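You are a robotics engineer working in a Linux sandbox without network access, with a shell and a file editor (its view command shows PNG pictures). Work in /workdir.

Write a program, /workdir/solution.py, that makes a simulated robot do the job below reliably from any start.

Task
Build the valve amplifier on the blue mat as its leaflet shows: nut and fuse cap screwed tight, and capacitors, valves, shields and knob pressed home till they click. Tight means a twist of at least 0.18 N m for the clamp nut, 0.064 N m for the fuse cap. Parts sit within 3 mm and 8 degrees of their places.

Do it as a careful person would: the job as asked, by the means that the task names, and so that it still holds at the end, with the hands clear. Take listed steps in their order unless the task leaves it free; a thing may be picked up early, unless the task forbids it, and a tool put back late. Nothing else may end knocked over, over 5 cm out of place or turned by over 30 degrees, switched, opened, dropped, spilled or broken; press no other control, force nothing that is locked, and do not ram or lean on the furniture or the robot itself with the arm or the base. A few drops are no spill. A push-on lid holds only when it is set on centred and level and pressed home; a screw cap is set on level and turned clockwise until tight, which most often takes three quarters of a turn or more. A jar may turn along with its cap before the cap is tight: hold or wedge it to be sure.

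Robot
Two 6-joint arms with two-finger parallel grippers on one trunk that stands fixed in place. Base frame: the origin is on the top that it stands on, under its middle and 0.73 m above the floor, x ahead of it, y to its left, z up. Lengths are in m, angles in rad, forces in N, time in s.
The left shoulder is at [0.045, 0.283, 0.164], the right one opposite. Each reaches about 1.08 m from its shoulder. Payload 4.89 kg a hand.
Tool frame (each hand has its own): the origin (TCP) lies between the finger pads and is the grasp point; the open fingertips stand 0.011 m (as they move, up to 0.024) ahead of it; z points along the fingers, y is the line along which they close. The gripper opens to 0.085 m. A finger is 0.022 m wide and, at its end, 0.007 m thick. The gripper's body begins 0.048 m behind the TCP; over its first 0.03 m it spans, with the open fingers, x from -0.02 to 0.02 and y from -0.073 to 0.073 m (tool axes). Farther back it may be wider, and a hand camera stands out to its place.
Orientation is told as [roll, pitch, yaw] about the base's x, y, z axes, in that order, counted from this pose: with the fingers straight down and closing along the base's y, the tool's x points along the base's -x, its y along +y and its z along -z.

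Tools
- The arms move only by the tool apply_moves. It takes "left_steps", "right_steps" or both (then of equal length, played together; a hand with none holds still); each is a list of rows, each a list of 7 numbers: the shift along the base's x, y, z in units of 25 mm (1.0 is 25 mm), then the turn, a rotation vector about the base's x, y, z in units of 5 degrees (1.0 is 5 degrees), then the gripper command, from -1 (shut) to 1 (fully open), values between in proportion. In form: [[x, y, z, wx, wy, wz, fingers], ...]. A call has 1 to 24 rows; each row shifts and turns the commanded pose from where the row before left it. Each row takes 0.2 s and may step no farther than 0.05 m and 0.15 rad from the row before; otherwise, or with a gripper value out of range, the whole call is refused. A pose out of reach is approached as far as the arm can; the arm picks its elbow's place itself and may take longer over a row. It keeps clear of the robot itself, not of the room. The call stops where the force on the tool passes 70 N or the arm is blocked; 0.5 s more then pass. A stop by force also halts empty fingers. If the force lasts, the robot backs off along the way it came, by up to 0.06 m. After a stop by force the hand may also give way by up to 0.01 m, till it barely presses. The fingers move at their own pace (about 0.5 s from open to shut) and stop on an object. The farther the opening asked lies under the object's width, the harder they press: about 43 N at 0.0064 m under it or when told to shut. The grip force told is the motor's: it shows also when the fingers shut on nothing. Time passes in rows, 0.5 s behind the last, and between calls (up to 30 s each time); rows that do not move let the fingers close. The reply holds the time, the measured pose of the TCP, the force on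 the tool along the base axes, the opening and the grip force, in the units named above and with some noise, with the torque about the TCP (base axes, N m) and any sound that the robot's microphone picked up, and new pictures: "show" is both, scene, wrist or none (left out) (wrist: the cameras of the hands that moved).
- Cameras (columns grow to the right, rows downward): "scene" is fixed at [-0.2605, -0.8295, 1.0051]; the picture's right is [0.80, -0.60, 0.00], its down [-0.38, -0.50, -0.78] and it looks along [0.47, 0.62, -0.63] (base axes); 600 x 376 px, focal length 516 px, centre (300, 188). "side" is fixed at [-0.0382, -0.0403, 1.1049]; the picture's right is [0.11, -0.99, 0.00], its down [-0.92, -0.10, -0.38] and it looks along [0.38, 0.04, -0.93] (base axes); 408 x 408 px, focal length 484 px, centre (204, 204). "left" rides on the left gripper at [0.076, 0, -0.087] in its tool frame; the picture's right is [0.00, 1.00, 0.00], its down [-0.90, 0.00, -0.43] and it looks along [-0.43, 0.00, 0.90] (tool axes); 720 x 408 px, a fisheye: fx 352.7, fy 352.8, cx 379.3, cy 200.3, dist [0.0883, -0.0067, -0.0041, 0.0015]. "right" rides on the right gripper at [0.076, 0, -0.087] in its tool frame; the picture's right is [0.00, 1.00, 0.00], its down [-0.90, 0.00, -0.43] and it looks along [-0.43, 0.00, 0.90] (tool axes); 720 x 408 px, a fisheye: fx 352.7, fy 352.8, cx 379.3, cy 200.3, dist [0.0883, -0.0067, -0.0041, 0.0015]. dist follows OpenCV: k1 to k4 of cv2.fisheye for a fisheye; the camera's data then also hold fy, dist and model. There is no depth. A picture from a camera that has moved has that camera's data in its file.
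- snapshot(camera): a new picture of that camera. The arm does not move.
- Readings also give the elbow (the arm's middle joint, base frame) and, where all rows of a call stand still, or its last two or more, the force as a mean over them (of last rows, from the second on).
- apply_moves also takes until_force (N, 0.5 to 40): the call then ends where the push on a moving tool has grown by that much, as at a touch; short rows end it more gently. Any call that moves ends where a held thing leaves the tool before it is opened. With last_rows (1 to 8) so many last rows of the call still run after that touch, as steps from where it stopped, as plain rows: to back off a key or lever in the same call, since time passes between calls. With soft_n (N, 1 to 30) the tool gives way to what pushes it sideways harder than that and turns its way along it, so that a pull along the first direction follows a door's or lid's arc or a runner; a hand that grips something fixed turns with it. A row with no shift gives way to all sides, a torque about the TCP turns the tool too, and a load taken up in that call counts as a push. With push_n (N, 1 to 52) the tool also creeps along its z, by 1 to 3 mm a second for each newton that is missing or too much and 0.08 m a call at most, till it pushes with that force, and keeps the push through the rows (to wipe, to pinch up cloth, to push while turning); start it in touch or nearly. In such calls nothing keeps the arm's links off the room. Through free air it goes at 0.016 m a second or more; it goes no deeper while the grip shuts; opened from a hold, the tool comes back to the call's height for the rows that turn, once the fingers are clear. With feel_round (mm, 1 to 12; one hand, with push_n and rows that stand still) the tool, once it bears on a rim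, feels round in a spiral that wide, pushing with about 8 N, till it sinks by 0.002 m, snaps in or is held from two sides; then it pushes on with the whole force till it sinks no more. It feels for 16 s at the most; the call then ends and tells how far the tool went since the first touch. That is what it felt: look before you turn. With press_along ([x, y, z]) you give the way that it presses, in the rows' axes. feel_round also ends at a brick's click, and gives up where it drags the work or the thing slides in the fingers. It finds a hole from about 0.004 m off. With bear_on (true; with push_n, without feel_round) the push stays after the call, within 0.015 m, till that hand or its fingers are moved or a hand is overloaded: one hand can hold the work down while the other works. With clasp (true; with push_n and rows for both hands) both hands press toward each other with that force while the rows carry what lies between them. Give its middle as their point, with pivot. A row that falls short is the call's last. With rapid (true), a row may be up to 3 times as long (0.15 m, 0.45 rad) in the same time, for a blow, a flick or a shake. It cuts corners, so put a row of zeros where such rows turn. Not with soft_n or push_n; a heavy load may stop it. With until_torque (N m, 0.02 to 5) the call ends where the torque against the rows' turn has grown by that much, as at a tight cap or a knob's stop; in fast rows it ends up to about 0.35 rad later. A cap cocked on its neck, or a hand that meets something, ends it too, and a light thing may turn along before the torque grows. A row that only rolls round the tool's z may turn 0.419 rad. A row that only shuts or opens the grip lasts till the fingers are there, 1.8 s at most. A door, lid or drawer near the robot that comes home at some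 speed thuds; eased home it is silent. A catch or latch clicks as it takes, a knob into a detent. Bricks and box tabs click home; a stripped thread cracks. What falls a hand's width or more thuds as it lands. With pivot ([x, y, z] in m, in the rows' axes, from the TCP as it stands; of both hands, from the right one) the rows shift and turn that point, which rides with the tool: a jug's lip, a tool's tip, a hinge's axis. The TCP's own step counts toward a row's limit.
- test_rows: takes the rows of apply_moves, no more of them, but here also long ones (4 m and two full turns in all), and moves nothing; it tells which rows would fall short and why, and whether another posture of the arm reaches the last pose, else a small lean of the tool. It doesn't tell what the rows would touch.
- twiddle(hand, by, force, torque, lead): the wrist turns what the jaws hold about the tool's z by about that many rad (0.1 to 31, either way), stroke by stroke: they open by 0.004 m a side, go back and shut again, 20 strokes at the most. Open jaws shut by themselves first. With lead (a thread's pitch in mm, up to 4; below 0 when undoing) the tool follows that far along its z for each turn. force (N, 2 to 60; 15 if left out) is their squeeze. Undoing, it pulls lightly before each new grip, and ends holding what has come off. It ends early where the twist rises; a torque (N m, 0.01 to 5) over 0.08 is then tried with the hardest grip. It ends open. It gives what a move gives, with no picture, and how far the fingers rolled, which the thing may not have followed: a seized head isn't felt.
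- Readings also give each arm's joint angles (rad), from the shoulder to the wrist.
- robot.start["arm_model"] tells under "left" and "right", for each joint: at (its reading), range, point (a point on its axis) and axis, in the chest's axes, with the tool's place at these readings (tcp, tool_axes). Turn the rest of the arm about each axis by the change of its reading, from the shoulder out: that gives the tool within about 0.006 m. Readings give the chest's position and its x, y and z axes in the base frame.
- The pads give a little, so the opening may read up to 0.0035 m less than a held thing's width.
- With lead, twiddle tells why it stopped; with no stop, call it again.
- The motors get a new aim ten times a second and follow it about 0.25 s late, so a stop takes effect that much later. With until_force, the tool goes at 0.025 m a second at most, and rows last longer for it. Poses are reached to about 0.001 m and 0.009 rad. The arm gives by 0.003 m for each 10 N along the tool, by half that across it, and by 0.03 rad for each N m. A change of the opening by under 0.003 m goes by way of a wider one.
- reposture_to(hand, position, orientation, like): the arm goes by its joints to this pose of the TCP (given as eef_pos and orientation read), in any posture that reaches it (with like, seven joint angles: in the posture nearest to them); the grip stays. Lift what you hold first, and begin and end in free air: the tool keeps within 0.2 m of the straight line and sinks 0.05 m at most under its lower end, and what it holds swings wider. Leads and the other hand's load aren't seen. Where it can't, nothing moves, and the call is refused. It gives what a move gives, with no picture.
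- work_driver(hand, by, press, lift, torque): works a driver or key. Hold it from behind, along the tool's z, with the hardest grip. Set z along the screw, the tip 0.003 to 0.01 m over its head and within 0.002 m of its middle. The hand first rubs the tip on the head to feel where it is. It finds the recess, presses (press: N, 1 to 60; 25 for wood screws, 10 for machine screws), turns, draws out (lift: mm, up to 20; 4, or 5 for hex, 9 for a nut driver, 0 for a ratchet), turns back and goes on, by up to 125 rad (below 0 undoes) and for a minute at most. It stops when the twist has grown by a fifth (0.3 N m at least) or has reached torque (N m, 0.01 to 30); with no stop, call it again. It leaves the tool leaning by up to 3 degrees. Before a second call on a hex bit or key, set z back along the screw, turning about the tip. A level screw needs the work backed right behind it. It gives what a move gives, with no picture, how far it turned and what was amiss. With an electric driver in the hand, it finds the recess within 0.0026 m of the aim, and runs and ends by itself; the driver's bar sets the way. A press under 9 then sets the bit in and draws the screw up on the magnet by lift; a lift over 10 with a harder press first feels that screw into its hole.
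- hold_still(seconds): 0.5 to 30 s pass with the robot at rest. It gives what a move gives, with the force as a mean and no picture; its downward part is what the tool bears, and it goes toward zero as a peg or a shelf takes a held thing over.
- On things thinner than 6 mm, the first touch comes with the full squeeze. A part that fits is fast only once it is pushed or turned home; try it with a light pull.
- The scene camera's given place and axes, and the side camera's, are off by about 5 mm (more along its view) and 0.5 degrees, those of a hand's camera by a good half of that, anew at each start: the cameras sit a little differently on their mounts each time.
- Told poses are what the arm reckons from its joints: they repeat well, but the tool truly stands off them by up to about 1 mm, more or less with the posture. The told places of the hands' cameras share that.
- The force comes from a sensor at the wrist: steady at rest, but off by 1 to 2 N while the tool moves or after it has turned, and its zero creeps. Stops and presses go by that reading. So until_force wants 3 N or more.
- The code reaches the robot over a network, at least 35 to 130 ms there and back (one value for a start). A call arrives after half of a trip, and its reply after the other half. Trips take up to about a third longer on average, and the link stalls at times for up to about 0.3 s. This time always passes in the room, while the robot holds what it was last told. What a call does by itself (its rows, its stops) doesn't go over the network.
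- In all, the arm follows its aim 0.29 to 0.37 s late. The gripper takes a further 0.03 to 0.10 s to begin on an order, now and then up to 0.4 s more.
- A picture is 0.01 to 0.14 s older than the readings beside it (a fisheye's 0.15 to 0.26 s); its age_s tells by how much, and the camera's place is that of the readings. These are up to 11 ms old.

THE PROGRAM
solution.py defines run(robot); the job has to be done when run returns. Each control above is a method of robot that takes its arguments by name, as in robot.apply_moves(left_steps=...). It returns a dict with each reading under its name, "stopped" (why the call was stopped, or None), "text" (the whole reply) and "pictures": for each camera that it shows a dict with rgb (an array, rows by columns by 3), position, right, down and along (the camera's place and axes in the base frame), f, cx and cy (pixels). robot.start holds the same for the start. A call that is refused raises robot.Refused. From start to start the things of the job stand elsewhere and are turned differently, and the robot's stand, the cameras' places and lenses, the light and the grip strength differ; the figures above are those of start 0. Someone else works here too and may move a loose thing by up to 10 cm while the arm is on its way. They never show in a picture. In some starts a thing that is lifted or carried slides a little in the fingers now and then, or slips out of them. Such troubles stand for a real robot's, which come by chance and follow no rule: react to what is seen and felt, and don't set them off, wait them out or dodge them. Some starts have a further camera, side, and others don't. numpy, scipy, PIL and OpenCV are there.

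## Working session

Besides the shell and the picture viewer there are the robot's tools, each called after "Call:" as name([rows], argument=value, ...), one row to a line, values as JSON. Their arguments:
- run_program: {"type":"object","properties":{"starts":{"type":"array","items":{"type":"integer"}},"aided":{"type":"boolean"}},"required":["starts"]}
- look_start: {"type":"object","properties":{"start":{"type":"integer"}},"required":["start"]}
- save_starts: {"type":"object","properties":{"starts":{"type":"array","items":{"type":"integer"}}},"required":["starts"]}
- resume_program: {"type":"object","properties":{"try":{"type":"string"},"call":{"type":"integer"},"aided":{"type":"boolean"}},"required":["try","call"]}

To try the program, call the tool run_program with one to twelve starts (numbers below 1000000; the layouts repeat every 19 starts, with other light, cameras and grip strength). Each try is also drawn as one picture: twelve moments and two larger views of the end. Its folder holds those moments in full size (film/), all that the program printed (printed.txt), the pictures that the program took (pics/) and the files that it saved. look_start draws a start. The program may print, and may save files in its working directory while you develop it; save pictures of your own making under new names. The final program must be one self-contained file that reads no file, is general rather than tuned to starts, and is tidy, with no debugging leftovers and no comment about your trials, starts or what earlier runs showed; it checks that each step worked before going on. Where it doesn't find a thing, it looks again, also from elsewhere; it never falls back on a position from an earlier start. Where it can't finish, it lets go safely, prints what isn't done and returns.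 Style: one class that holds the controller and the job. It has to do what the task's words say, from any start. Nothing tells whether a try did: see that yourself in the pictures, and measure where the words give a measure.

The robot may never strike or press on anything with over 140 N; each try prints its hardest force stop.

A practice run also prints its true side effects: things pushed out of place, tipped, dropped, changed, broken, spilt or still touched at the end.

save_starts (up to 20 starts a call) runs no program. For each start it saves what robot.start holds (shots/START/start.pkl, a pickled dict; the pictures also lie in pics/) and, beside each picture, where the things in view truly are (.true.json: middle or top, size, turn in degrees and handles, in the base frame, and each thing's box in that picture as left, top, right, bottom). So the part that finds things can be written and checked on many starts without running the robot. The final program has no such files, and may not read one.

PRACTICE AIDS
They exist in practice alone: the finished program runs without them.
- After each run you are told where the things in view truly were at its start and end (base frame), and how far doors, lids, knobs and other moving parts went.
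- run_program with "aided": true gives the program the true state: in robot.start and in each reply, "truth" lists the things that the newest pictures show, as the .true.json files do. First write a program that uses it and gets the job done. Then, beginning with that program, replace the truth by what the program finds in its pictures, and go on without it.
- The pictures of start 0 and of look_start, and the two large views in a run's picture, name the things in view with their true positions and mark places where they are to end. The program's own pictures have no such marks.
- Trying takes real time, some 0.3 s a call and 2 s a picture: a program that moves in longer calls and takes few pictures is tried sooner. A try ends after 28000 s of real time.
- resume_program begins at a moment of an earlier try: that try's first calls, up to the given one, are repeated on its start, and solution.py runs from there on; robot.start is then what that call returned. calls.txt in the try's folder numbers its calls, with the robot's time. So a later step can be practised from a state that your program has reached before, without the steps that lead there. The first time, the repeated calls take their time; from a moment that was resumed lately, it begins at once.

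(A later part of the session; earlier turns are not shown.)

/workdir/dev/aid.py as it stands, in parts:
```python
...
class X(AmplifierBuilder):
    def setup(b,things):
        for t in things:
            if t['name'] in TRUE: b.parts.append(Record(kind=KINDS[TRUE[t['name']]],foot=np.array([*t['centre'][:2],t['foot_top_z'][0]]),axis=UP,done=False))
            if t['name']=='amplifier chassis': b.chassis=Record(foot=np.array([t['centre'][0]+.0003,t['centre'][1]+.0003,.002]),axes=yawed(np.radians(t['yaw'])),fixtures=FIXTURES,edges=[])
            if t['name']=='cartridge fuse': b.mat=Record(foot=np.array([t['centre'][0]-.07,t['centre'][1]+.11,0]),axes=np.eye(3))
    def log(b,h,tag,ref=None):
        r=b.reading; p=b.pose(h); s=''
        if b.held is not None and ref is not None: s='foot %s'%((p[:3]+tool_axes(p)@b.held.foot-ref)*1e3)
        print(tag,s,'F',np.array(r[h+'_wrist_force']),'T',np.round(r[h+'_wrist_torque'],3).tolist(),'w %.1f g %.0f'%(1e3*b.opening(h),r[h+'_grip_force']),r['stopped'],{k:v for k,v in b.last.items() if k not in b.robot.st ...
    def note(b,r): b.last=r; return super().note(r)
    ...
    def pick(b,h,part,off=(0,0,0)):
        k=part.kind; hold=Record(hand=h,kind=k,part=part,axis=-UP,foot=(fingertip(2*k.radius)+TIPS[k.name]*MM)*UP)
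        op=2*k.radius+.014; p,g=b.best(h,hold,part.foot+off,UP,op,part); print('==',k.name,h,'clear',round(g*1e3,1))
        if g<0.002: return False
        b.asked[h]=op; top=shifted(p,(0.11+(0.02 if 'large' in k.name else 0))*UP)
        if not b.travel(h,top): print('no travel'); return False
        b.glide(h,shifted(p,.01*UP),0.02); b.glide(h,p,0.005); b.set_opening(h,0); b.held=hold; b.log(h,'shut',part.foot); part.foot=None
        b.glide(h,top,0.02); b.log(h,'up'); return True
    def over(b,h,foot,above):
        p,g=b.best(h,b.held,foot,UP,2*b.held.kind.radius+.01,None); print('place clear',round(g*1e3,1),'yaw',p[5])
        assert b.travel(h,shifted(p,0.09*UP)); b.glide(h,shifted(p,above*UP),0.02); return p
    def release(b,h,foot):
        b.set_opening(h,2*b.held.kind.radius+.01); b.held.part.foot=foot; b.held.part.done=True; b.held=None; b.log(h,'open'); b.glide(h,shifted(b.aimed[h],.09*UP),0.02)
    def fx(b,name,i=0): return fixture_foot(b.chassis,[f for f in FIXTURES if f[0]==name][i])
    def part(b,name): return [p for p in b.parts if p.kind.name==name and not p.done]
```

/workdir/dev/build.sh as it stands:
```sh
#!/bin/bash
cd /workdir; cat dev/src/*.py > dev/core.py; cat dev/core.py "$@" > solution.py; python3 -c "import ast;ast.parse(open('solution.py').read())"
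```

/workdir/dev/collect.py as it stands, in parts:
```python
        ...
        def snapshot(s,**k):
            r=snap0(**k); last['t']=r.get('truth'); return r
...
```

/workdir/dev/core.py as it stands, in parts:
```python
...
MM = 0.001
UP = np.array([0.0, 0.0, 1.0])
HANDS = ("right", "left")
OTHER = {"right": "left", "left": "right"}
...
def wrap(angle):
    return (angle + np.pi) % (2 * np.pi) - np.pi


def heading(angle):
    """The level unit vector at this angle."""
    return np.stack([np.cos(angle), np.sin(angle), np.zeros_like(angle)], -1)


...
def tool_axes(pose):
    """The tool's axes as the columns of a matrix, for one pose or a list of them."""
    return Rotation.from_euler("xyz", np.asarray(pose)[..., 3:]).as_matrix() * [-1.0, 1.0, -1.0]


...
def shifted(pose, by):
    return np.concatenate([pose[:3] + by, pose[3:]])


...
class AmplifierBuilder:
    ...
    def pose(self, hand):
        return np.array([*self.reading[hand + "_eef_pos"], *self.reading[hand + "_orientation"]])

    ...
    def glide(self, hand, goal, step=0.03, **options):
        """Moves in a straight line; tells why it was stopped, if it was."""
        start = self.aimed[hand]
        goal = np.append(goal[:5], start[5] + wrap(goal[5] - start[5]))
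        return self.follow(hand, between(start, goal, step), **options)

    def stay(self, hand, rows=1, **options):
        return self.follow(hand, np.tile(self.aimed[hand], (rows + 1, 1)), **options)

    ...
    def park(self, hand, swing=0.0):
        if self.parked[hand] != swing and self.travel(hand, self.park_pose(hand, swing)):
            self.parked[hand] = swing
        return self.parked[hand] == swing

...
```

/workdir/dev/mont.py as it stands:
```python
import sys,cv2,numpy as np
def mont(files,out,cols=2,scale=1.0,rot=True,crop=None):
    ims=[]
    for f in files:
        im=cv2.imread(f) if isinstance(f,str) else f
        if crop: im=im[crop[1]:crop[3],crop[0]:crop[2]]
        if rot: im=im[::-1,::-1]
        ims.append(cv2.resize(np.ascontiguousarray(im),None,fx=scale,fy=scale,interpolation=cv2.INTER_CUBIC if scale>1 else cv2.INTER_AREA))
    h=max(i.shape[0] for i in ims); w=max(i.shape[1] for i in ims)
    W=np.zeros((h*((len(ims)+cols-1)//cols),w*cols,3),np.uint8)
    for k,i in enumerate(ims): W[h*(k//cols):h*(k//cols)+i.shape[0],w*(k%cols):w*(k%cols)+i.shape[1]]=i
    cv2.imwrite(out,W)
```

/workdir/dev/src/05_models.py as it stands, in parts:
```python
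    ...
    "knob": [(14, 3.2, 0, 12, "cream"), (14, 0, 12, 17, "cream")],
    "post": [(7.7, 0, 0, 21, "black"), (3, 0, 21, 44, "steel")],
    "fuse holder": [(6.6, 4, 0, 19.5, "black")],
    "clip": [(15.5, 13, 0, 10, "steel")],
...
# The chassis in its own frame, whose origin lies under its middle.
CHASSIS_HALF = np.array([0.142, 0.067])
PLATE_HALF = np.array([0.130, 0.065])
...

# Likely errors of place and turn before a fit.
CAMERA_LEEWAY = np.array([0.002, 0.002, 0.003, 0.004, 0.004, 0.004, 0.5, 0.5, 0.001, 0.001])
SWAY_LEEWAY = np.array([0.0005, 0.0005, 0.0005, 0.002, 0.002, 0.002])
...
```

Call:
run_program(starts=[14], aided=true)

```text
start 14: the program ran to its end; ended at 503 s after 171 calls; force stops 0; side effects: none; picture: runs/008_start14/film.png
truly, at the start (base frame, m): amplifier chassis middle [0.291, 0.145, 0.046], turned -90.0 degrees; ring transformer middle [0.269, 0.339, 0.016], turned 6.0 degrees; clamp dish middle [0.122, 0.138, 0.005], turned 160.0 degrees; cartridge fuse middle [0.431, 0.035, 0.022], turned -90.0 degrees; clamp nut middle [0.465, 0.266, 0.012], turned -35.0 degrees; fuse cap middle [0.36, -0.028, 0.015], turned -72.0 degrees; can capacitor middle [0.481, -0.092, 0.023], turned 123.0 degrees; can capacitor middle [0.476, -0.019, 0.023], turned -74.0 degrees; small valve middle [0.482, 0.356, 0.028], turned -92.0 degrees; small valve middle [0.208, -0.101, 0.028], turned 152.0 degrees; valve shield middle [0.376, -0.076, 0.024], turned 154.0 degrees; valve shield middle [0.274, -0.07, 0.024], turned 179.0 degrees; large valve middle [0.304, 0.463, 0.037], turned -39.0 degrees; large valve middle [0.371, 0.323, 0.039], turned 100.0 degrees; volume knob middle [0.106, -0.015, 0.009], turned 138.0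 degrees; key switch middle [0.471, -0.19, 0.011], turned -90.0 degrees
truly, at the end (base frame, m): amplifier chassis middle [0.291, 0.145, 0.046], turned -90.0 degrees; ring transformer middle [0.321, 0.133, 0.061], turned 8.0 degrees; clamp dish middle [0.321, 0.133, 0.079], turned 144.0 degrees; clamp nut middle [0.321, 0.133, 0.088], turned -86.0 degrees; fuse cap middle [0.326, 0.045, 0.07], turned 116.0 degrees; can capacitor middle [0.329, 0.255, 0.068], turned 156.0 degrees; can capacitor middle [0.476, -0.019, 0.023], turned -74.0 degrees; small valve middle [0.258, 0.196, 0.073], turned -130.0 degrees; small valve middle [0.208, -0.101, 0.028], turned 152.0 degrees; valve shield middle [0.258, 0.195, 0.069], turned -167.0 degrees; valve shield middle [0.274, -0.07, 0.024], turned 179.0 degrees; large valve middle [0.304, 0.463, 0.037], turned -39.0 degrees; large valve middle [0.371, 0.323, 0.039], turned 100.0 degrees; volume knob middle [0.106, -0.015, 0.009], turned 138.0 degrees
2.967]}
up  F [-1.  -0.9 -0.7] T [0.14, -0.17, 0.01] w 27.5 g 36 None {"right joints allow a turn about the tool's z of": [2.967, -2.967]}
place clear 8.9 yaw 1.0471975511954452
touch foot [-1.51  1.39 45.33] F [ 0.3 -0.1 -0.4] T [0.0, 0.05, -0.01] w 27.5 g 37 stopped in row 5 (right hand): the force on the tool changed by as much as was asked; the commanded pose now lies on the row's line, as far along as the tool got {"right joints allow a turn about the tool's z of": [2.967, -2.967], 'heard': 'pop', 'stopped in row 5 (right hand)': "the force on the tool changed by as much as was asked; the commanded pose now lies on the row's line, as far along as the tool got"}
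push5 foot [-1.39  1.34 35.43] F [ 0.3 -0.3  0.2] T [0.04, 0.04, 0.01] w 27.5 g 36 None {'left_mean force': [-1.71, 3.8, 0.96], 'right_mean force': [0.27, -0.12, -0.09], "right joints allow a turn about the tool's z of": [2.967, -2.967]}
push10 foot [-1.14  1.21 16.33] F [ 0.2 -0.9 -0.3] T [0.07, -0.01, 0.0] w 27.5 g 37 None {'left_mean force': [-1.65, 3.82, 1.01], 'right_mean force': [0.25, -0.26, 0.01], "right joints allow a turn about the tool's z of": [2.967, -2.967]}
push15 foot [0.4  0.72 3.63] F [ 2.2 -4.4 10.4] T [-0.17, -0.2, -0.01] w 27.2 g 37 None {'left_mean force': [-1.57, 3.71, 0.95], 'right_mean force': [1.33, -3.59, 7.11], "right joints allow a turn about the tool's z of": [2.967, -2.967]}
push20 foot [ 0.85 -0.46 -2.97] F [  4.2 -11.2  17.7] T [-0.19, -0.02, -0.08] w 27.2 g 37 None {'left_mean force': [-1.57, 3.7, 0.97], 'right_mean force': [3.25, -8.65, 13.81], "right joints allow a turn about the tool's z of": [2.967, -2.967], 'heard': 'snap'}
push30 foot [ 1.96  1.23 -9.76] F [ 4.4 -9.2 25.6] T [-0.17, -0.02, -0.02] w 26.7 g 35 None {'left_mean force': [-1.56, 3.82, 1.01], 'right_mean force': [4.11, -9.02, 22.64], "right joints allow a turn about the tool's z of": [2.967, -2.967]}
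back foot [ 2.01  1.15 -9.76] F [ 5.8 -5.9 10.6] T [0.04, -0.12, -0.01] w 26.7 g 35 None {"right joints allow a turn about the tool's z of": [2.967, -2.967]}
open  F [ 0.2 -0.6 -0.1] T [0.08, 0.03, 0.01] w 38.0 g 0 None {'left_mean force': [-1.64, 3.79, 1.25], 'right_mean force': [0.06, -0.34, 0.32], "right joints allow a turn about the tool's z of": [2.967, -2.967]}
== large valve left clear 21.1
no travel
== large valve right clear -1005.0
== large valve left clear 18.1
no travel
== large valve right clear 21.1
no travel
skip large valve
== knob right clear -7.4
== knob left clear -7.4
skip knob
```

```bash
cd /workdir && cat > dev/show.sh <<'E'
#!/bin/bash
sed -E "s/\"(left|right) joints allow[^]]*\],? ?//; s/'(left|right)_mean force': \[[^]]*\],? ?//g; s/; the commanded pose now lies on the row's line, as far along as the tool got//g; s/the force on the tool changed by as much as was asked/FORCE/g; s/'stopped in row[^\"]*\"FORCE\"//; s/\{\}//" "$1"
E
chmod +x dev/show.sh; dev/show.sh runs/008_start14/printed.txt | head -120 | cut -c1-420
```

```text
14
== transformer left clear -1005.0
== transformer right clear 13.4
shut foot [1.25 0.17 0.18] F [-0.3  1.1  0.8] T [-0.38, 0.03, -0.14] w 55.5 g 37 None 
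up  F [ 0.7  1.3 -3.5] T [-0.23, 0.12, -0.1] w 55.5 g 37 None 
place clear 9.5 yaw 1.0471975511954452
touch foot [ 0.4  -0.1  20.88] F [-0.5  0.6 -3.3] T [0.02, -0.01, 0.0] w 55.5 g 37 stopped in row 16 (right hand): FORCE 
clock: 29.6
left_eef_pos: [0.4403, 0.293, 0.6444]
left_orientation: [-0.005, 0.002, -1.571]
left_wrist_force: [-2.1, 6.4, 2.4]
left_wrist_torque: [-0.79, -0.25, 0.08]
left_gripper_width: 0.0853
left_grip_force: 0.1
left_joint angles: [-0.017, 0.061, 0.0, 0.642, 0.698, 1.573, -1.588]
left_elbow: [0.0861, 0.413, 0.5879]
right_eef_pos: [0.3217, 0.1332, 0.0913]
right_orientation: [0.0, 0.0, 1.045]
right_wrist_force: [-0.5, 0.6, -3.3]
right_wrist_torque: [0.02, -0.01, 0.0]
right_gripper_width: 0.0555
right_grip_force: 36.9
right_joint angles: [0.908, 0.417, 0.0, 1.747, 2.164, 1.571, -0.136]
right_elbow: [0.1601, -0.28, 0.553]
right joints allow a turn about the tool's z of: [3.142, -2.793]
chest position: [-0.0, 0.0001, 0.1641]
chest axes: [[1.0, 0.0, 0.0], [0.0, 1.0, 0.0], [0.0, 0.0, 1.0]]
stopped in row 16 (right hand): FORCE
open  F [-0.1  0.6  0.1] T [-0.08, -0.01, -0.01] w 66.0 g 0 None 
== dish right clear 14.1
shut foot [0.71 0.12 0.84] F [-0.1  0.5  0.4] T [-0.07, 0.0, -0.02] w 45.5 g 37 None 
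up  F [ 0.   0.9 -1.3] T [-0.13, 0.0, -0.04] w 45.5 g 37 None 
place clear 10.4 yaw 1.0471975511954452
touch foot [ 0.42  0.34 32.04] F [-0.1  0.1  0.7] T [-0.01, -0.02, 0.0] w 45.5 g 37 stopped in row 12 (right hand): FORCE 
open  F [0.2 0.  0. ] T [0.01, 0.01, 0.01] w 55.5 g 0 None 
== nut left clear 21.1
shut foot [-0.1  -0.37  0.15] F [0.1 0.  0.4] T [-0.03, 0.02, 0.0] w 26.7 g 37 None 
up  F [ 0.1  0.5 -0.3] T [-0.07, 0.01, 0.0] w 26.7 g 37 None 
place clear 10.5 yaw -0.5235987755977615
touch foot [-0.27 -0.61 40.15] F [ 0.  -0.2  0. ] T [0.06, 0.0, -0.01] w 26.7 g 37 stopped in row 7 (left hand): FORCE 
push5 foot [-0.27 -0.61 40.15] F [-0.4  0.3  2.7] T [0.06, 0.04, -0.01] w 26.7 g 37 None 
[", 'chest position: [-0.0, 0.0001, 0.1641]', 'chest axes: [[1.0, 0.0, 0.0], [0.0, 1.0, 0.0], [0.0, 0.0, 1.0]]']
twiddle foot [-0.31 -0.58 38.35] F [-2.5  6.2  2.2] T [-0.76, -0.32, 0.07] w 40.5 g 0 None {'fingers rolled': 12.008, 'strokes': 5}
TEXT clock: 117.6
left_eef_pos: [0.3213, 0.1325, 0.1155]
left_orientation: [-0.007, -0.009, -3.091]
left_wrist_force: [-2.5, 6.2, 2.2]
left_mean force: [-2.45, 6.27, 2.18]
left_wrist_torque: [-0.76, -0.32, 0.07]
left_gripper_width: 0.0405
left_grip_force: 0.0
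left_joint angles: [0.482, -0.124, 0.0, 2.313, 2.178, 1.573, -2.609]
left_elbow: [0.0112, 0.438, 0.5859]
right_eef_pos: [0.4399, -0.2946, 0.6434]
right_orientation: [0.0, 0.002, 1.569]
right_wrist_force: [0.5, 0.6, 0.3]
right_mean force: [0.4, 0.6, 0.27]
right_wrist_torque: [-0.09, 0.07, -0.04]
right_gripper_width: 0.0555
right_grip_force: 0.1
right_joint angles: [-0.021, 0.049, 0.0, 0.661, 0.712, 1.573, -1.59]
right_elbow: [0.0809, -0.4129, 0.589]
chest position: [-0.0, 0.0001, 0.1641]
chest axes: [[1.0, 0.0, 0.0], [0.0, 1.0, 0.0], [0.0, 0.0, 1.0]]
fingers rolled: 12.008
strokes: 5
twiddle foot [ 0.05 -0.64 37.05] F [-2.4  5.8  1.9] T [-0.7, -0.29, 0.07] w 40.5 g 0 None {'fingers rolled': 12.008, 'strokes': 5}
TEXT _wrist_force: [0.6, 0.5, 0.6]
right_mean force: [0.59, 0.45, 0.67]
right_wrist_torque: [-0.07, 0.1, -0.05]
right_gripper_width: 0.0555
right_grip_force: 0.0
right_joint angles: [-0.021, 0.049, 0.0, 0.661, 0.712, 1.573, -1.59]
right_elbow: [0.0809, -0.4129, 0.589]
chest position: [-0.0, 0.0001, 0.1641]
chest axes: [[1.0, 0.0, 0.0], [0.0, 1.0, 0.0], [0.0, 0.0, 1.0]]
fingers rolled: 12.008
strokes: 5
twiddle foot [ 0.31  0.09 35.25] F [-1.7  4.6  1.6] T [-0.56, -0.2, 0.07] w 40.5 g 0 None {'fingers rolled': 12.008, 'strokes': 5}
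TEXT wrist_force: [0.8, 0.4, 0.2]
right_mean force: [0.61, 0.51, 0.21]
right_wrist_torque: [-0.06, 0.12, -0.05]
right_gripper_width: 0.0555
right_grip_force: 0.2
right_joint angles: [-0.021, 0.049, 0.0, 0.661, 0.712, 1.573, -1.59]
right_elbow: [0.0809, -0.4129, 0.589]
chest position: [-0.0, 0.0001, 0.1641]
chest axes: [[1.0, 0.0, 0.0], [0.0, 1.0, 0.0], [0.0, 0.0, 1.0]]
fingers rolled: 12.008
strokes: 5
twiddle foot [ 0.05 -0.71 34.95] F [ 1.7 -3.9 -1.9] T [0.48, 0.21, -0.06] w 39.3 g 0 the twist at the wrist rose to the torque asked for {'fingers rolled': 1.85, 'strokes': 3}
TEXT , 0.42]
right_wrist_torque: [-0.12, 0.1, -0.04]
right_gripper_width: 0.0555
right_grip_force: 0.1
right_joint angles: [-0.021, 0.049, 0.0, 0.661, 0.712, 1.573, -1.59]
right_elbow: [0.0809, -0.4129, 0.589]
chest position: [-0.0, 0.0001, 0.1641]
chest axes: [[1.0, 0.0, 0.0], [0.0, 1.0, 0.0], [0.0, 0.0, 1.0]]
fingers rolled: 1.85
strokes: 3
stopped: the twist at the wrist rose to the torque asked for
open  F [ 1.7 -4.1 -1.9] T [0.52, 0.22, -0.05] w 37.2 g 0 None 
== fuse right clear 21.1
shut foot [-0.   -0.73 -1.67] F [ 0.2 -0.6  0. ] T [0.11, 0.02, 0.01] w 6.5 g 36 None 
up  F [-0.4 -0.4 -0.1] T [0.08, -0.07, 0.0] w 6.5 g 36 None 
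place clear 10.8 yaw 0.7853981633966217
touch foot [-0.23 -0.77 18.23] F [-0.4  0.1  0.6] T [0.08, -0.05, -0.01] w 6.5 g 35 stopped in row 5 (right hand): FORCE 
open  F [-0.1  0.7  0.5] T [-0.09, -0.02, -0.01] w 16.0 g 0 None 
== fuse cap right clear 12.8
shut foot [-0.07 -0.55 -0.02] F [0.3 0.7 0.5] T [-0.11, 0.06, -0.04] w 20.8 g 37 None 
up  F [0.5 0.6 0.3] T [-0.11, 0.08, -0.06] w 20.8 g 37 None 
place clear 12.5 yaw 0.7853981633966217
touch foot [-0.4   0.1  19.88] F [-0.1  1.3  0.1] T [-0.03, 0.0, 0.01] w 20.8 g 37 stopped in row 11 (right hand): FORCE 
push5 foot [-0.13  0.63 16.38] F [-1.   4.   0.5] T [0.04, 0.04, 0.01] w 20.8 g 37 None 
[", 'chest position: [-0.0, 0.0001, 0.1641]', 'chest axes: [[1.0, 0.0, 0.0], [0.0, 1.0, 0.0], [0.0, 0.0, 1.0]]']
twiddle foot [ 0.24  1.84 14.28] F [-2.  -3.6 -1.3] T [0.58, -0.34, 0.19] w 32.0 g 0 None {'fingers rolled': 12.008, 'strokes': 5}
TEXT clock: 323.2
left_eef_pos: [0.4394, 0.2937, 0.6447]
left_orientation: [-0.002, 0.0, -1.574]
```

```bash
cd /workdir && dev/show.sh runs/008_start14/printed.txt | tail -n +118 | grep -vE "^(left|right|chest|TEXT|fingers|strokes|stopped)" | head -45 | cut -c1-220; ls runs/008_start14/pics | grep png | tr '\n' ' '
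```

```text
twiddle foot [ 0.03  0.42 12.58] F [-1.7 -2.3 -0.5] T [0.36, -0.28, 0.11] w 31.5 g 0 the twist at the wrist rose to the torque asked for {'fingers rolled': 8.517, 'strokes': 5}
open  F [-1.4 -2.2 -0.5] T [0.35, -0.23, 0.12] w 31.5 g 0 None 
== capacitor right clear 15.2
shut foot [-0.03 -0.11  0.21] F [-0.2  0.2  0.5] T [-0.01, -0.08, 0.02] w 24.8 g 37 None 
up  F [-1.  -0.2 -0.8] T [0.03, -0.14, 0.0] w 24.8 g 37 None 
place clear 16.1 yaw 1.0471975511954452
touch foot [-0.82 -0.17 13.21] F [ 0.4 -0.2  0.7] T [0.01, 0.02, 0.0] w 24.8 g 37 stopped in row 3 (right hand): FORCE 
push5 foot [-0.78 -0.1  13.11] F [-0.4 -1.2  4.6] T [-0.01, 0.02, 0.0] w 24.8 g 37 None 
push10 foot [-0.78 -0.2  13.11] F [-0.9 -2.8  8.7] T [0.02, 0.09, -0.01] w 24.8 g 37 None 
push15 foot [-0.71 -0.08 13.01] F [-2.  -4.7 14.9] T [0.0, 0.09, 0.0] w 24.8 g 37 None 
push20 foot [-0.51 -0.18 12.91] F [-2.6 -5.8 19.3] T [-0.02, 0.13, 0.01] w 24.8 g 37 None 
push30 foot [ 0.19 -1.97  0.11] F [ 0.5 -6.3  8.4] T [-0.2, -0.02, -0.03] w 24.8 g 37 None {'heard': 'snap'}
back foot [ 0.19 -2.07  0.11] F [ 3.  -3.6 -7.1] T [-0.04, -0.17, -0.04] w 24.8 g 37 None 
open  F [-0.3 -0.2  0. ] T [0.04, -0.06, 0.01] w 35.2 g 0 None 
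== small valve left clear 20.3
shut foot [-0.63  0.48  0.28] F [ 1.8 -3.4 -1.8] T [0.41, 0.23, -0.03] w 20.0 g 37 None 
up  F [ 1.1 -3.6 -1.5] T [0.44, 0.12, -0.07] w 20.0 g 36 None 
place clear 20.2 yaw -0.5235987755977615
touch foot [-0.39  0.55 10.38] F [ 0.2 -0.2  0.3] T [0.02, 0.02, -0.01] w 20.0 g 37 stopped in row 3 (left hand): FORCE 
push5 foot [-0.12  0.77 10.28] F [-0.9  1.2  5.4] T [-0.01, 0.04, -0.01] w 20.0 g 36 None 
push10 foot [ 0.36 -0.74  5.78] F [ 3.2 -2.7  0.3] T [-0.18, -0.16, -0.01] w 20.0 g 36 None 
push15 foot [ 0.48 -0.7   3.38] F [-1.8 -4.9 13.8] T [-0.08, -0.04, -0.08] w 20.0 g 37 None {'heard': 'snap'}
push20 foot [ 0.38 -0.7   3.38] F [-2.9 -4.1 20.2] T [-0.07, 0.09, -0.07] w 20.0 g 37 None 
push30 foot [ 0.48 -0.7   3.28] F [-5.  -2.6 28.4] T [-0.11, 0.09, 0.0] w 20.0 g 36 None 
back foot [ 0.4  -0.86  3.28] F [ 1.  -5.9  4.6] T [-0.13, -0.13, -0.05] w 20.0 g 37 None 
open  F [-0.3  0.  -0.5] T [0.01, -0.04, -0.01] w 30.5 g 0 None 
== shield right clear 21.1
shut foot [-1.75  0.85 -4.27] F [-0.5 -0.7 -0.2] T [0.11, -0.1, 0.03] w 27.5 g 37 None 
up  F [-1.  -0.9 -0.7] T [0.14, -0.17, 0.01] w 27.5 g 36 None 
place clear 8.9 yaw 1.0471975511954452
touch foot [-1.51  1.39 45.33] F [ 0.3 -0.1 -0.4] T [0.0, 0.05, -0.01] w 27.5 g 37 stopped in row 5 (right hand): FORCE {'heard': 'pop', }
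push5 foot [-1.39  1.34 35.43] F [ 0.3 -0.3  0.2] T [0.04, 0.04, 0.01] w 27.5 g 36 None 
push10 foot [-1.14  1.21 16.33] F [ 0.2 -0.9 -0.3] T [0.07, -0.01, 0.0] w 27.5 g 37 None 
push15 foot [0.4  0.72 3.63] F [ 2.2 -4.4 10.4] T [-0.17, -0.2, -0.01] w 27.2 g 37 None 
push20 foot [ 0.85 -0.46 -2.97] F [  4.2 -11.2  17.7] T [-0.19, -0.02, -0.08] w 27.2 g 37 None {'heard': 'snap'}
push30 foot [ 1.96  1.23 -9.76] F [ 4.4 -9.2 25.6] T [-0.17, -0.02, -0.02] w 26.7 g 35 None 
back foot [ 2.01  1.15 -9.76] F [ 5.8 -5.9 10.6] T [0.04, -0.12, -0.01] w 26.7 g 35 None 
open  F [ 0.2 -0.6 -0.1] T [0.08, 0.03, 0.01] w 38.0 g 0 None 
== large valve left clear 21.1
no travel
== large valve right clear -1005.0
== large valve left clear 18.1
no travel
== large valve right clear 21.1
no travel
000_left.png 000_right.png 000_scene.png 000_side.png 014_right.png 019_right.png 025_right.png 033_right.png 038_right.png 044_right.png 054_left.png 059_left.png 074_left.png 083_right.png 087_right.png 093_right.png 100_right.png 105_right.png 115_right.png 122_right.png 126_right.png 138_right.png 147_left.png 151_left.png 163_left.png 171_right.png 176_right.png 187_right.png 
```

```bash
cd /workdir && python3 -c "
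import sys; sys.path.insert(0,'dev')
from mont import *
d='runs/008_start14/pics/'
g=lambda f:(255*(cv2.imread(d+f+'.png')/255.)**.65).astype('uint8')
mont([g(f) for f in ['019_right','025_right','059_left','087_right','093_right','105_right','126_right','151_left','187_right']],'pics/a.png',3,1.5,crop=(220,90,540,408))"
```

```text
(no output)
```

View /workdir/pics/a.png

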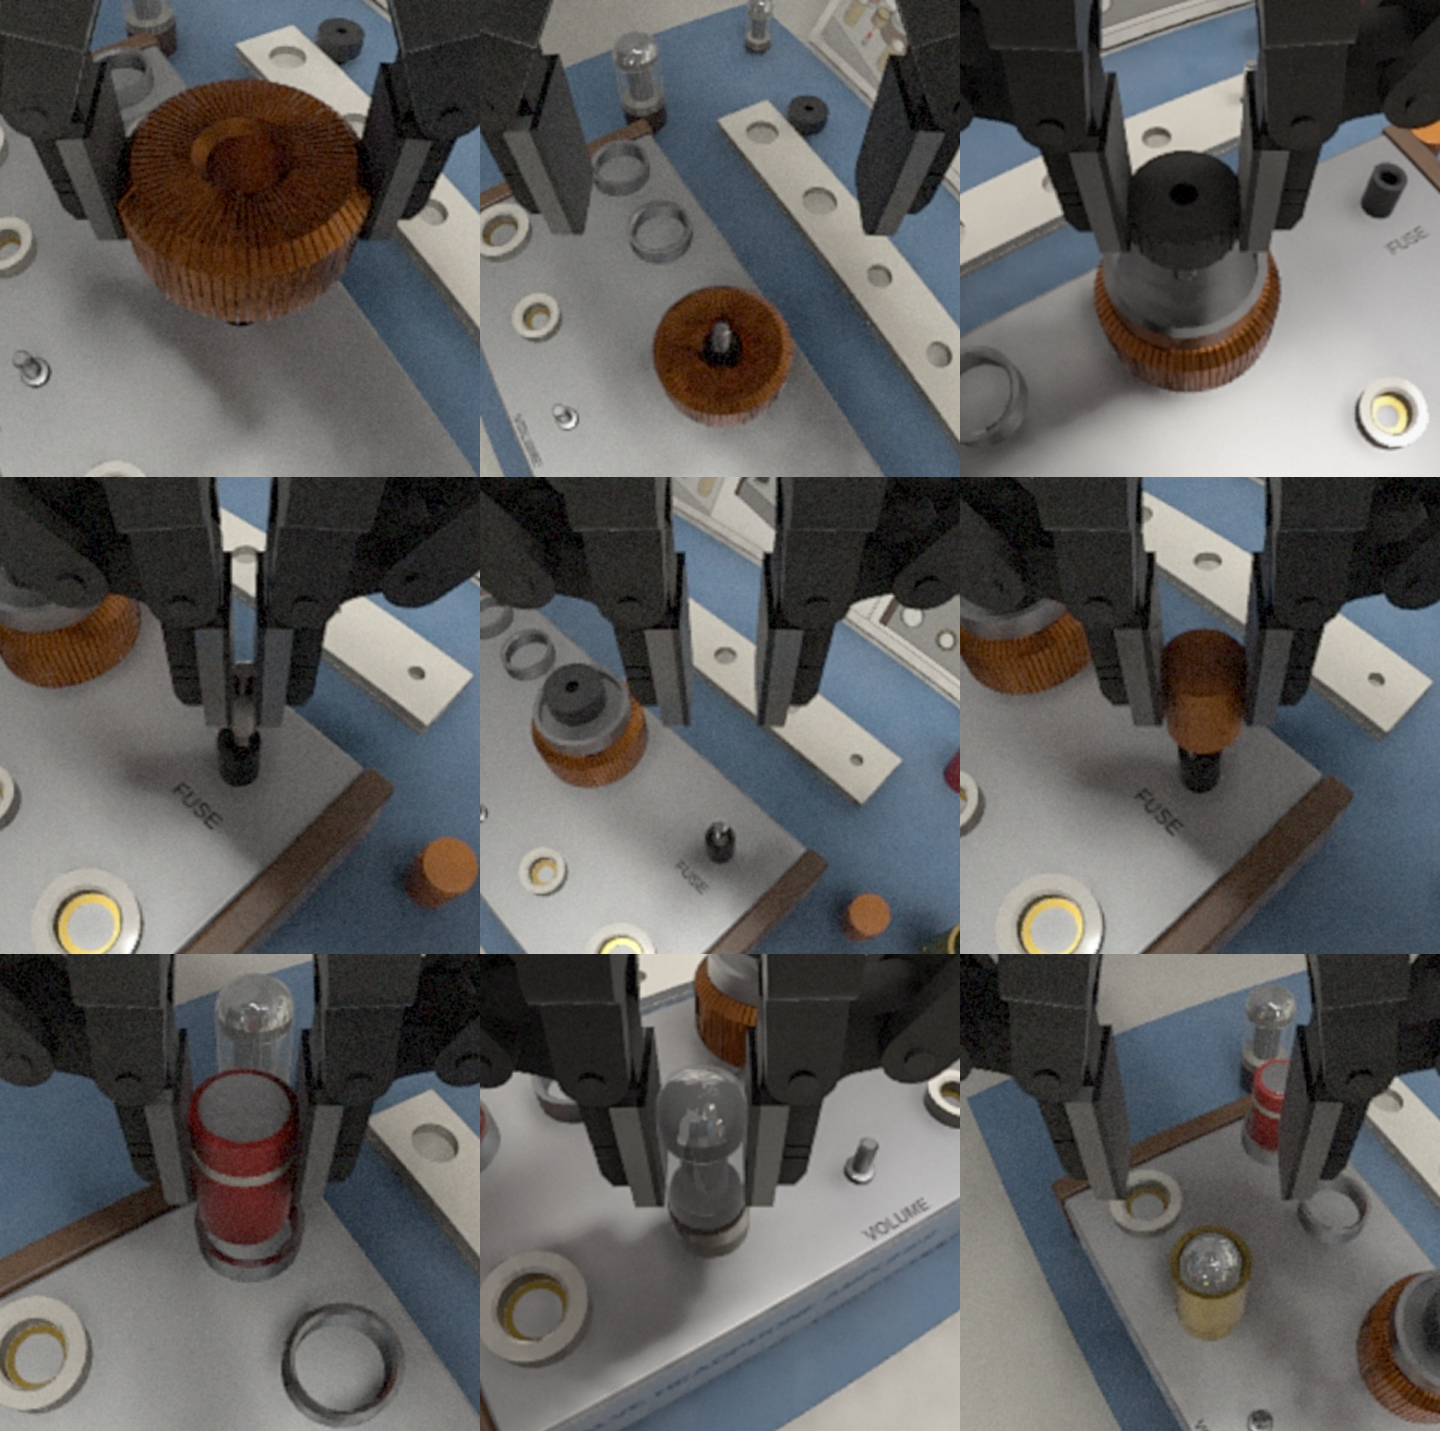

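```bash
cd /workdir
cat runs/007_start38/printed.txt; python3 - <<'E'
p='dev/src/05_models.py'; s=open(p).read()
s=s[:s.index('CHASSIS_HALF = ')]+'''CHASSIS_HALF = np.array([0.140, 0.066])
PLATE_HALF = np.array([0.128, 0.064])
PLATE_TOP, CHEEK_TOP = 0.045, 0.047
FIXTURES = [("post", 12, 30), ("fuse holder", 100, 35), ("clip", -110, 38), ("clip", -62, 38),
            ("small socket", -50, -33), ("small socket", 50, -33),
            ("large socket", -106, -33), ("large socket", 106, -33), ("shaft", 0, -40)]
'''+s[s.index('\n# Likely errors'):]
s=s.replace('"post": [(7.7, 0, 0, 21, "black"), (3, 0, 21, 44, "steel")]','"post": [(7.5, 0, 0, 18, "black"), (3, 0, 18, 42, "steel")]')
s=s.replace('[(6.6, 4, 0, 19.5, "black")]','[(6.5, 3.7, 0, 17, "black")]')
open(p,'w').write(s)
E
dev/build.sh && cd dev && time OMP_NUM_THREADS=1 python3 refine.py
```

```text
px [3.86, 0.53, 0.15] cam [0.51 0.17 0.14 0.  ]
[[0.5, -1.1, 1.3, 2.0, 1.0, -2.8], [0.7, -1.1, 1.3, -2.0, 4.0, -2.8], [-0.3, -0.3, 0.1, -2.0, 4.0, -4.8], [0.7, 0.1, -0.1, -2.0, -7.0, 4.2], [-0.4, 0.7, 0.1, 9.0, 5.0, -4.8]]
px [0.46, 0.46, 0.2] cam [0.22 0.1  0.   0.  ]
[[0.8, -0.0, -0.1, -3.0, -5.0, -1.0], [0.8, -0.0, -0.2, -4.0, -5.0, 2.0], [0.1, 0.1, -0.7, 2.0, 4.0, 2.0], [-0.0, -0.1, 0.7, 2.0, 2.0, 2.0], [-0.2, -0.4, -0.3, -5.0, -9.0, 2.0]]
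px [0.56, 0.47, 0.37] cam [0.14 0.14 0.1  0.  ]
[[-0.1, -0.1, -0.0, 0.0, 5.0, -3.0], [-0.1, 0.0, -0.2, 0.0, 5.0, -2.0], [-0.3, -0.1, -0.3, 1.0, -4.0, -2.0], [-0.1, 0.1, 0.7, 0.0, 5.0, -2.0], [-0.2, -0.3, -0.5, 2.0, -4.0, -2.0]]
mount [-0.26  0.52 -1.8   0.66  0.55 -0.54 -0.1  -0.04  0.21  0.4 ] [1.5  1.93 3.22 2.77 2.26 3.46 0.1  0.12 0.35 0.35]
z [ 0.13 -0.1   2.14] [0.25 0.38 0.17]
('post', 12, 30) [-0.03  0.06  0.  ] [0.07 0.05 0.  ]
('fuse holder', 100, 35) [0.3  0.08 0.  ] [0.16 0.07 0.  ]
('clip', -110, 38) [-0.06  0.02 -0.  ] [0.14 0.09 0.  ]
('clip', -62, 38) [0.04 0.01 0.  ] [0.08 0.06 0.  ]
('small socket', -50, -33) [-0.21 -0.03 -0.  ] [0.04 0.03 0.  ]
('small socket', 50, -33) [ 0.11 -0.15  0.  ] [0.07 0.04 0.  ]
('large socket', -106, -33) [-0.28 -0.35 -0.  ] [0.25 0.28 0.  ]
('large socket', 106, -33) [ 0.56 -0.13  0.  ] [0.23 0.23 0.  ]
('shaft', 0, -40) [-0.02 -0.06 -0.  ] [0.08 0.09 0.  ]

box: r130 z47 +0.0,+0.4 q24 | 
clip: r13 z0 -0.2,+0.2 q49 | r13 z10 -0.3,-0.7 q20 | r15.5 side +0.4 q15 | r15.5 z0 +0.2,+0.4 q50 | r15.5 z10 +0.1,+0.1 q24 | 
fuse holder: r3.7 z0 -0.2,-0.1 q37 | r3.7 z17 +0.5,+1.4 q17 | r6.5 side +0.1 q41 | r6.5 z0 +0.1,+0.5 q59 | r6.5 z17 +0.2,+0.6 q44 | 
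large socket: r10.5 z-0 +0.0,-0.7 q23 | r10.5 z7 -0.4,-1.2 q35 | r16.5 side -0.5 q21 | r16.5 z0 -0.3,+0.4 q39 | r16.5 z7 -0.3,+0.0 q41 | 
mat: r160 z2 +0.0,-0.0 q77 | r275 z2 +0.1,-0.1 q71 | 
post: r3 side -0.1 q30 | r3 z18 -0.5,+0.0 q4 | r3 z42 -0.0,-1.3 q14 | r7.5 side +0.1 q48 | r7.5 z0 +0.0,+0.3 q68 | r7.5 z18 +0.4,+0.0 q27 | 
shaft: r3 side +0.1 q19 | r3 z4 -0.3,-0.3 q26 | r3 z15 +0.0,-0.7 q19 | r5 side +0.1 q28 | r5 z-0 +0.2,+0.2 q53 | r5 z4 -0.2,-0.4 q38 | 
small socket: r7 z0 -0.3,+0.4 q32 | r7 z7 -0.1,-1.2 q46 | r11.3 side -0.2 q21 | r11.3 z-0 +0.0,+0.7 q53 | r11.3 z7 -0.1,+0.2 q56 | 
real	1m34.028s
user	1m32.212s
sys	0m1.988s
```

```bash
cd /workdir && python3 - <<'E'
p='dev/aid.py'; s=open(p).read()
s=s.replace("b.glide(h,shifted(b.aimed[h],.09*UP),0.02)\n","b.glide(h,shifted(b.aimed[h],.09*UP),0.02); print('  desync',wrap(b.pose(h)-b.aimed[h])*1e3); b.aimed[h]=b.pose(h)\n")
s=s.replace("r['stopped'],{k:v for k,v in b.last.items() if k not in b.robot.start and k not in('stopped','text','pictures','truth','taken')})","(r['stopped'] or '').replace('the force on the tool changed by as much as was asked; the commanded pose now lies on the row\\'s line, as far along as the tool got','FORCE'),{k:v for k,v in b.last.items() if k not in b.robot.start and k not in('text','pictures','truth','taken') and not any(w in k for w in('stopped','allow','mean'))} or '')")
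s=s.replace("'T',np.round(r[h+'_wrist_torque'],3).tolist(),","")
s+='''    def begin(b):
        b.setup(b.robot.start['truth'])
        for h in HANDS: b.glide(h,shifted(b.pose(h),np.array([-0.02,0,0.08]))); b.park(h)
    def get(b,name):
        for p in b.part(name):
            for h in (('left','right') if p.foot[1]>0.2 else HANDS):
                if not b.park(OTHER[h]): print('NOPARK',OTHER[h],b.aimed)
                if b.pick(h,p): return h
    def relax(b,h,f0):
        b.stay(h,3); f=np.array(b.reading[h+'_mean force'])-f0; b.glide(h,shifted(b.aimed[h],f*[.15e-3,.15e-3,.3e-3]),0.002); b.stay(h,3)
'''
s=s.replace("b.glide(h,top,0.02); b.log(h,'up'); return True","b.glide(h,top,0.02); return True").replace("b.held=hold; b.log(h,'shut',part.foot); part.foot=None","b.held=hold; q=b.pose(h); hold.foot=(part.foot-q[:3])@tool_axes(q)*[1,0,1]; part.foot=None").replace("print('no travel')","print('no travel',b.aimed,top)")
open(p,'w').write(s)
E
cat > dev/m2.py <<'E'
def run(robot):
    b=X(robot); b.begin(); rng=np.random.default_rng(int(b.chassis.foot[1]*1e3)%100)
    post=b.fx('post'); fh=b.fx('fuse holder')
    for name,fx,z,rim,F in (('transformer',post,0,18,8),('dish',post,28,42,8),('fuse',fh,0,17,6),('capacitor',b.fx('clip'),0,10,8),('capacitor',b.fx('clip',1),0,10,25),('small valve',b.fx('small socket'),0,7,8),('small valve',b.fx('small socket',1),0,7,20),('shield',b.fx('small socket'),0,7,8),('shield',b.fx('small socket',1),0,7,20),('large valve',b.fx('large socket',0),0,7,8),('large valve',b.fx('large socket',1),0,7,25),('knob',b.fx('shaft'),3,15,8)):
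        h=b.get(name)
        if h is None: print('skip',name); continue
        off=heading(rng.uniform(0,6.3))*(0.0008 if name=='shield' else 0.0015)
        foot=fx+z*MM*UP; p=b.over(h,foot+off,(rim-z+3)*MM); b.stay(h,3); f0=np.array(b.reading[h+'_mean force']); b.log(h,'above',fx); t=b.reading['clock']
        b.stay(h,2,push_n=F,feel_round=2 if name=='shield' else 3); b.log(h,'feel %.0fs'%(b.reading['clock']-t),fx)
        b.relax(h,f0); b.log(h,'relax',fx)
        for f in ((3,) if name in('transformer','dish','fuse') else (8,12,16,20,25) if F==8 else ()):
            b.glide(h,shifted(b.aimed[h],-(.02 if f==3 else .012)*UP),0.001 if f==3 else 0.0005,until_force=f); b.log(h,'press%d'%f,fx)
            if 'heard' in b.last: break
        b.release(h,foot)
    b.park(h); print([t for t in robot.snapshot(camera='scene')['truth'] if t['name'] in ('small valve','can capacitor')])
E
dev/build.sh dev/aid.py dev/m2.py
```

```text
(no output)
```

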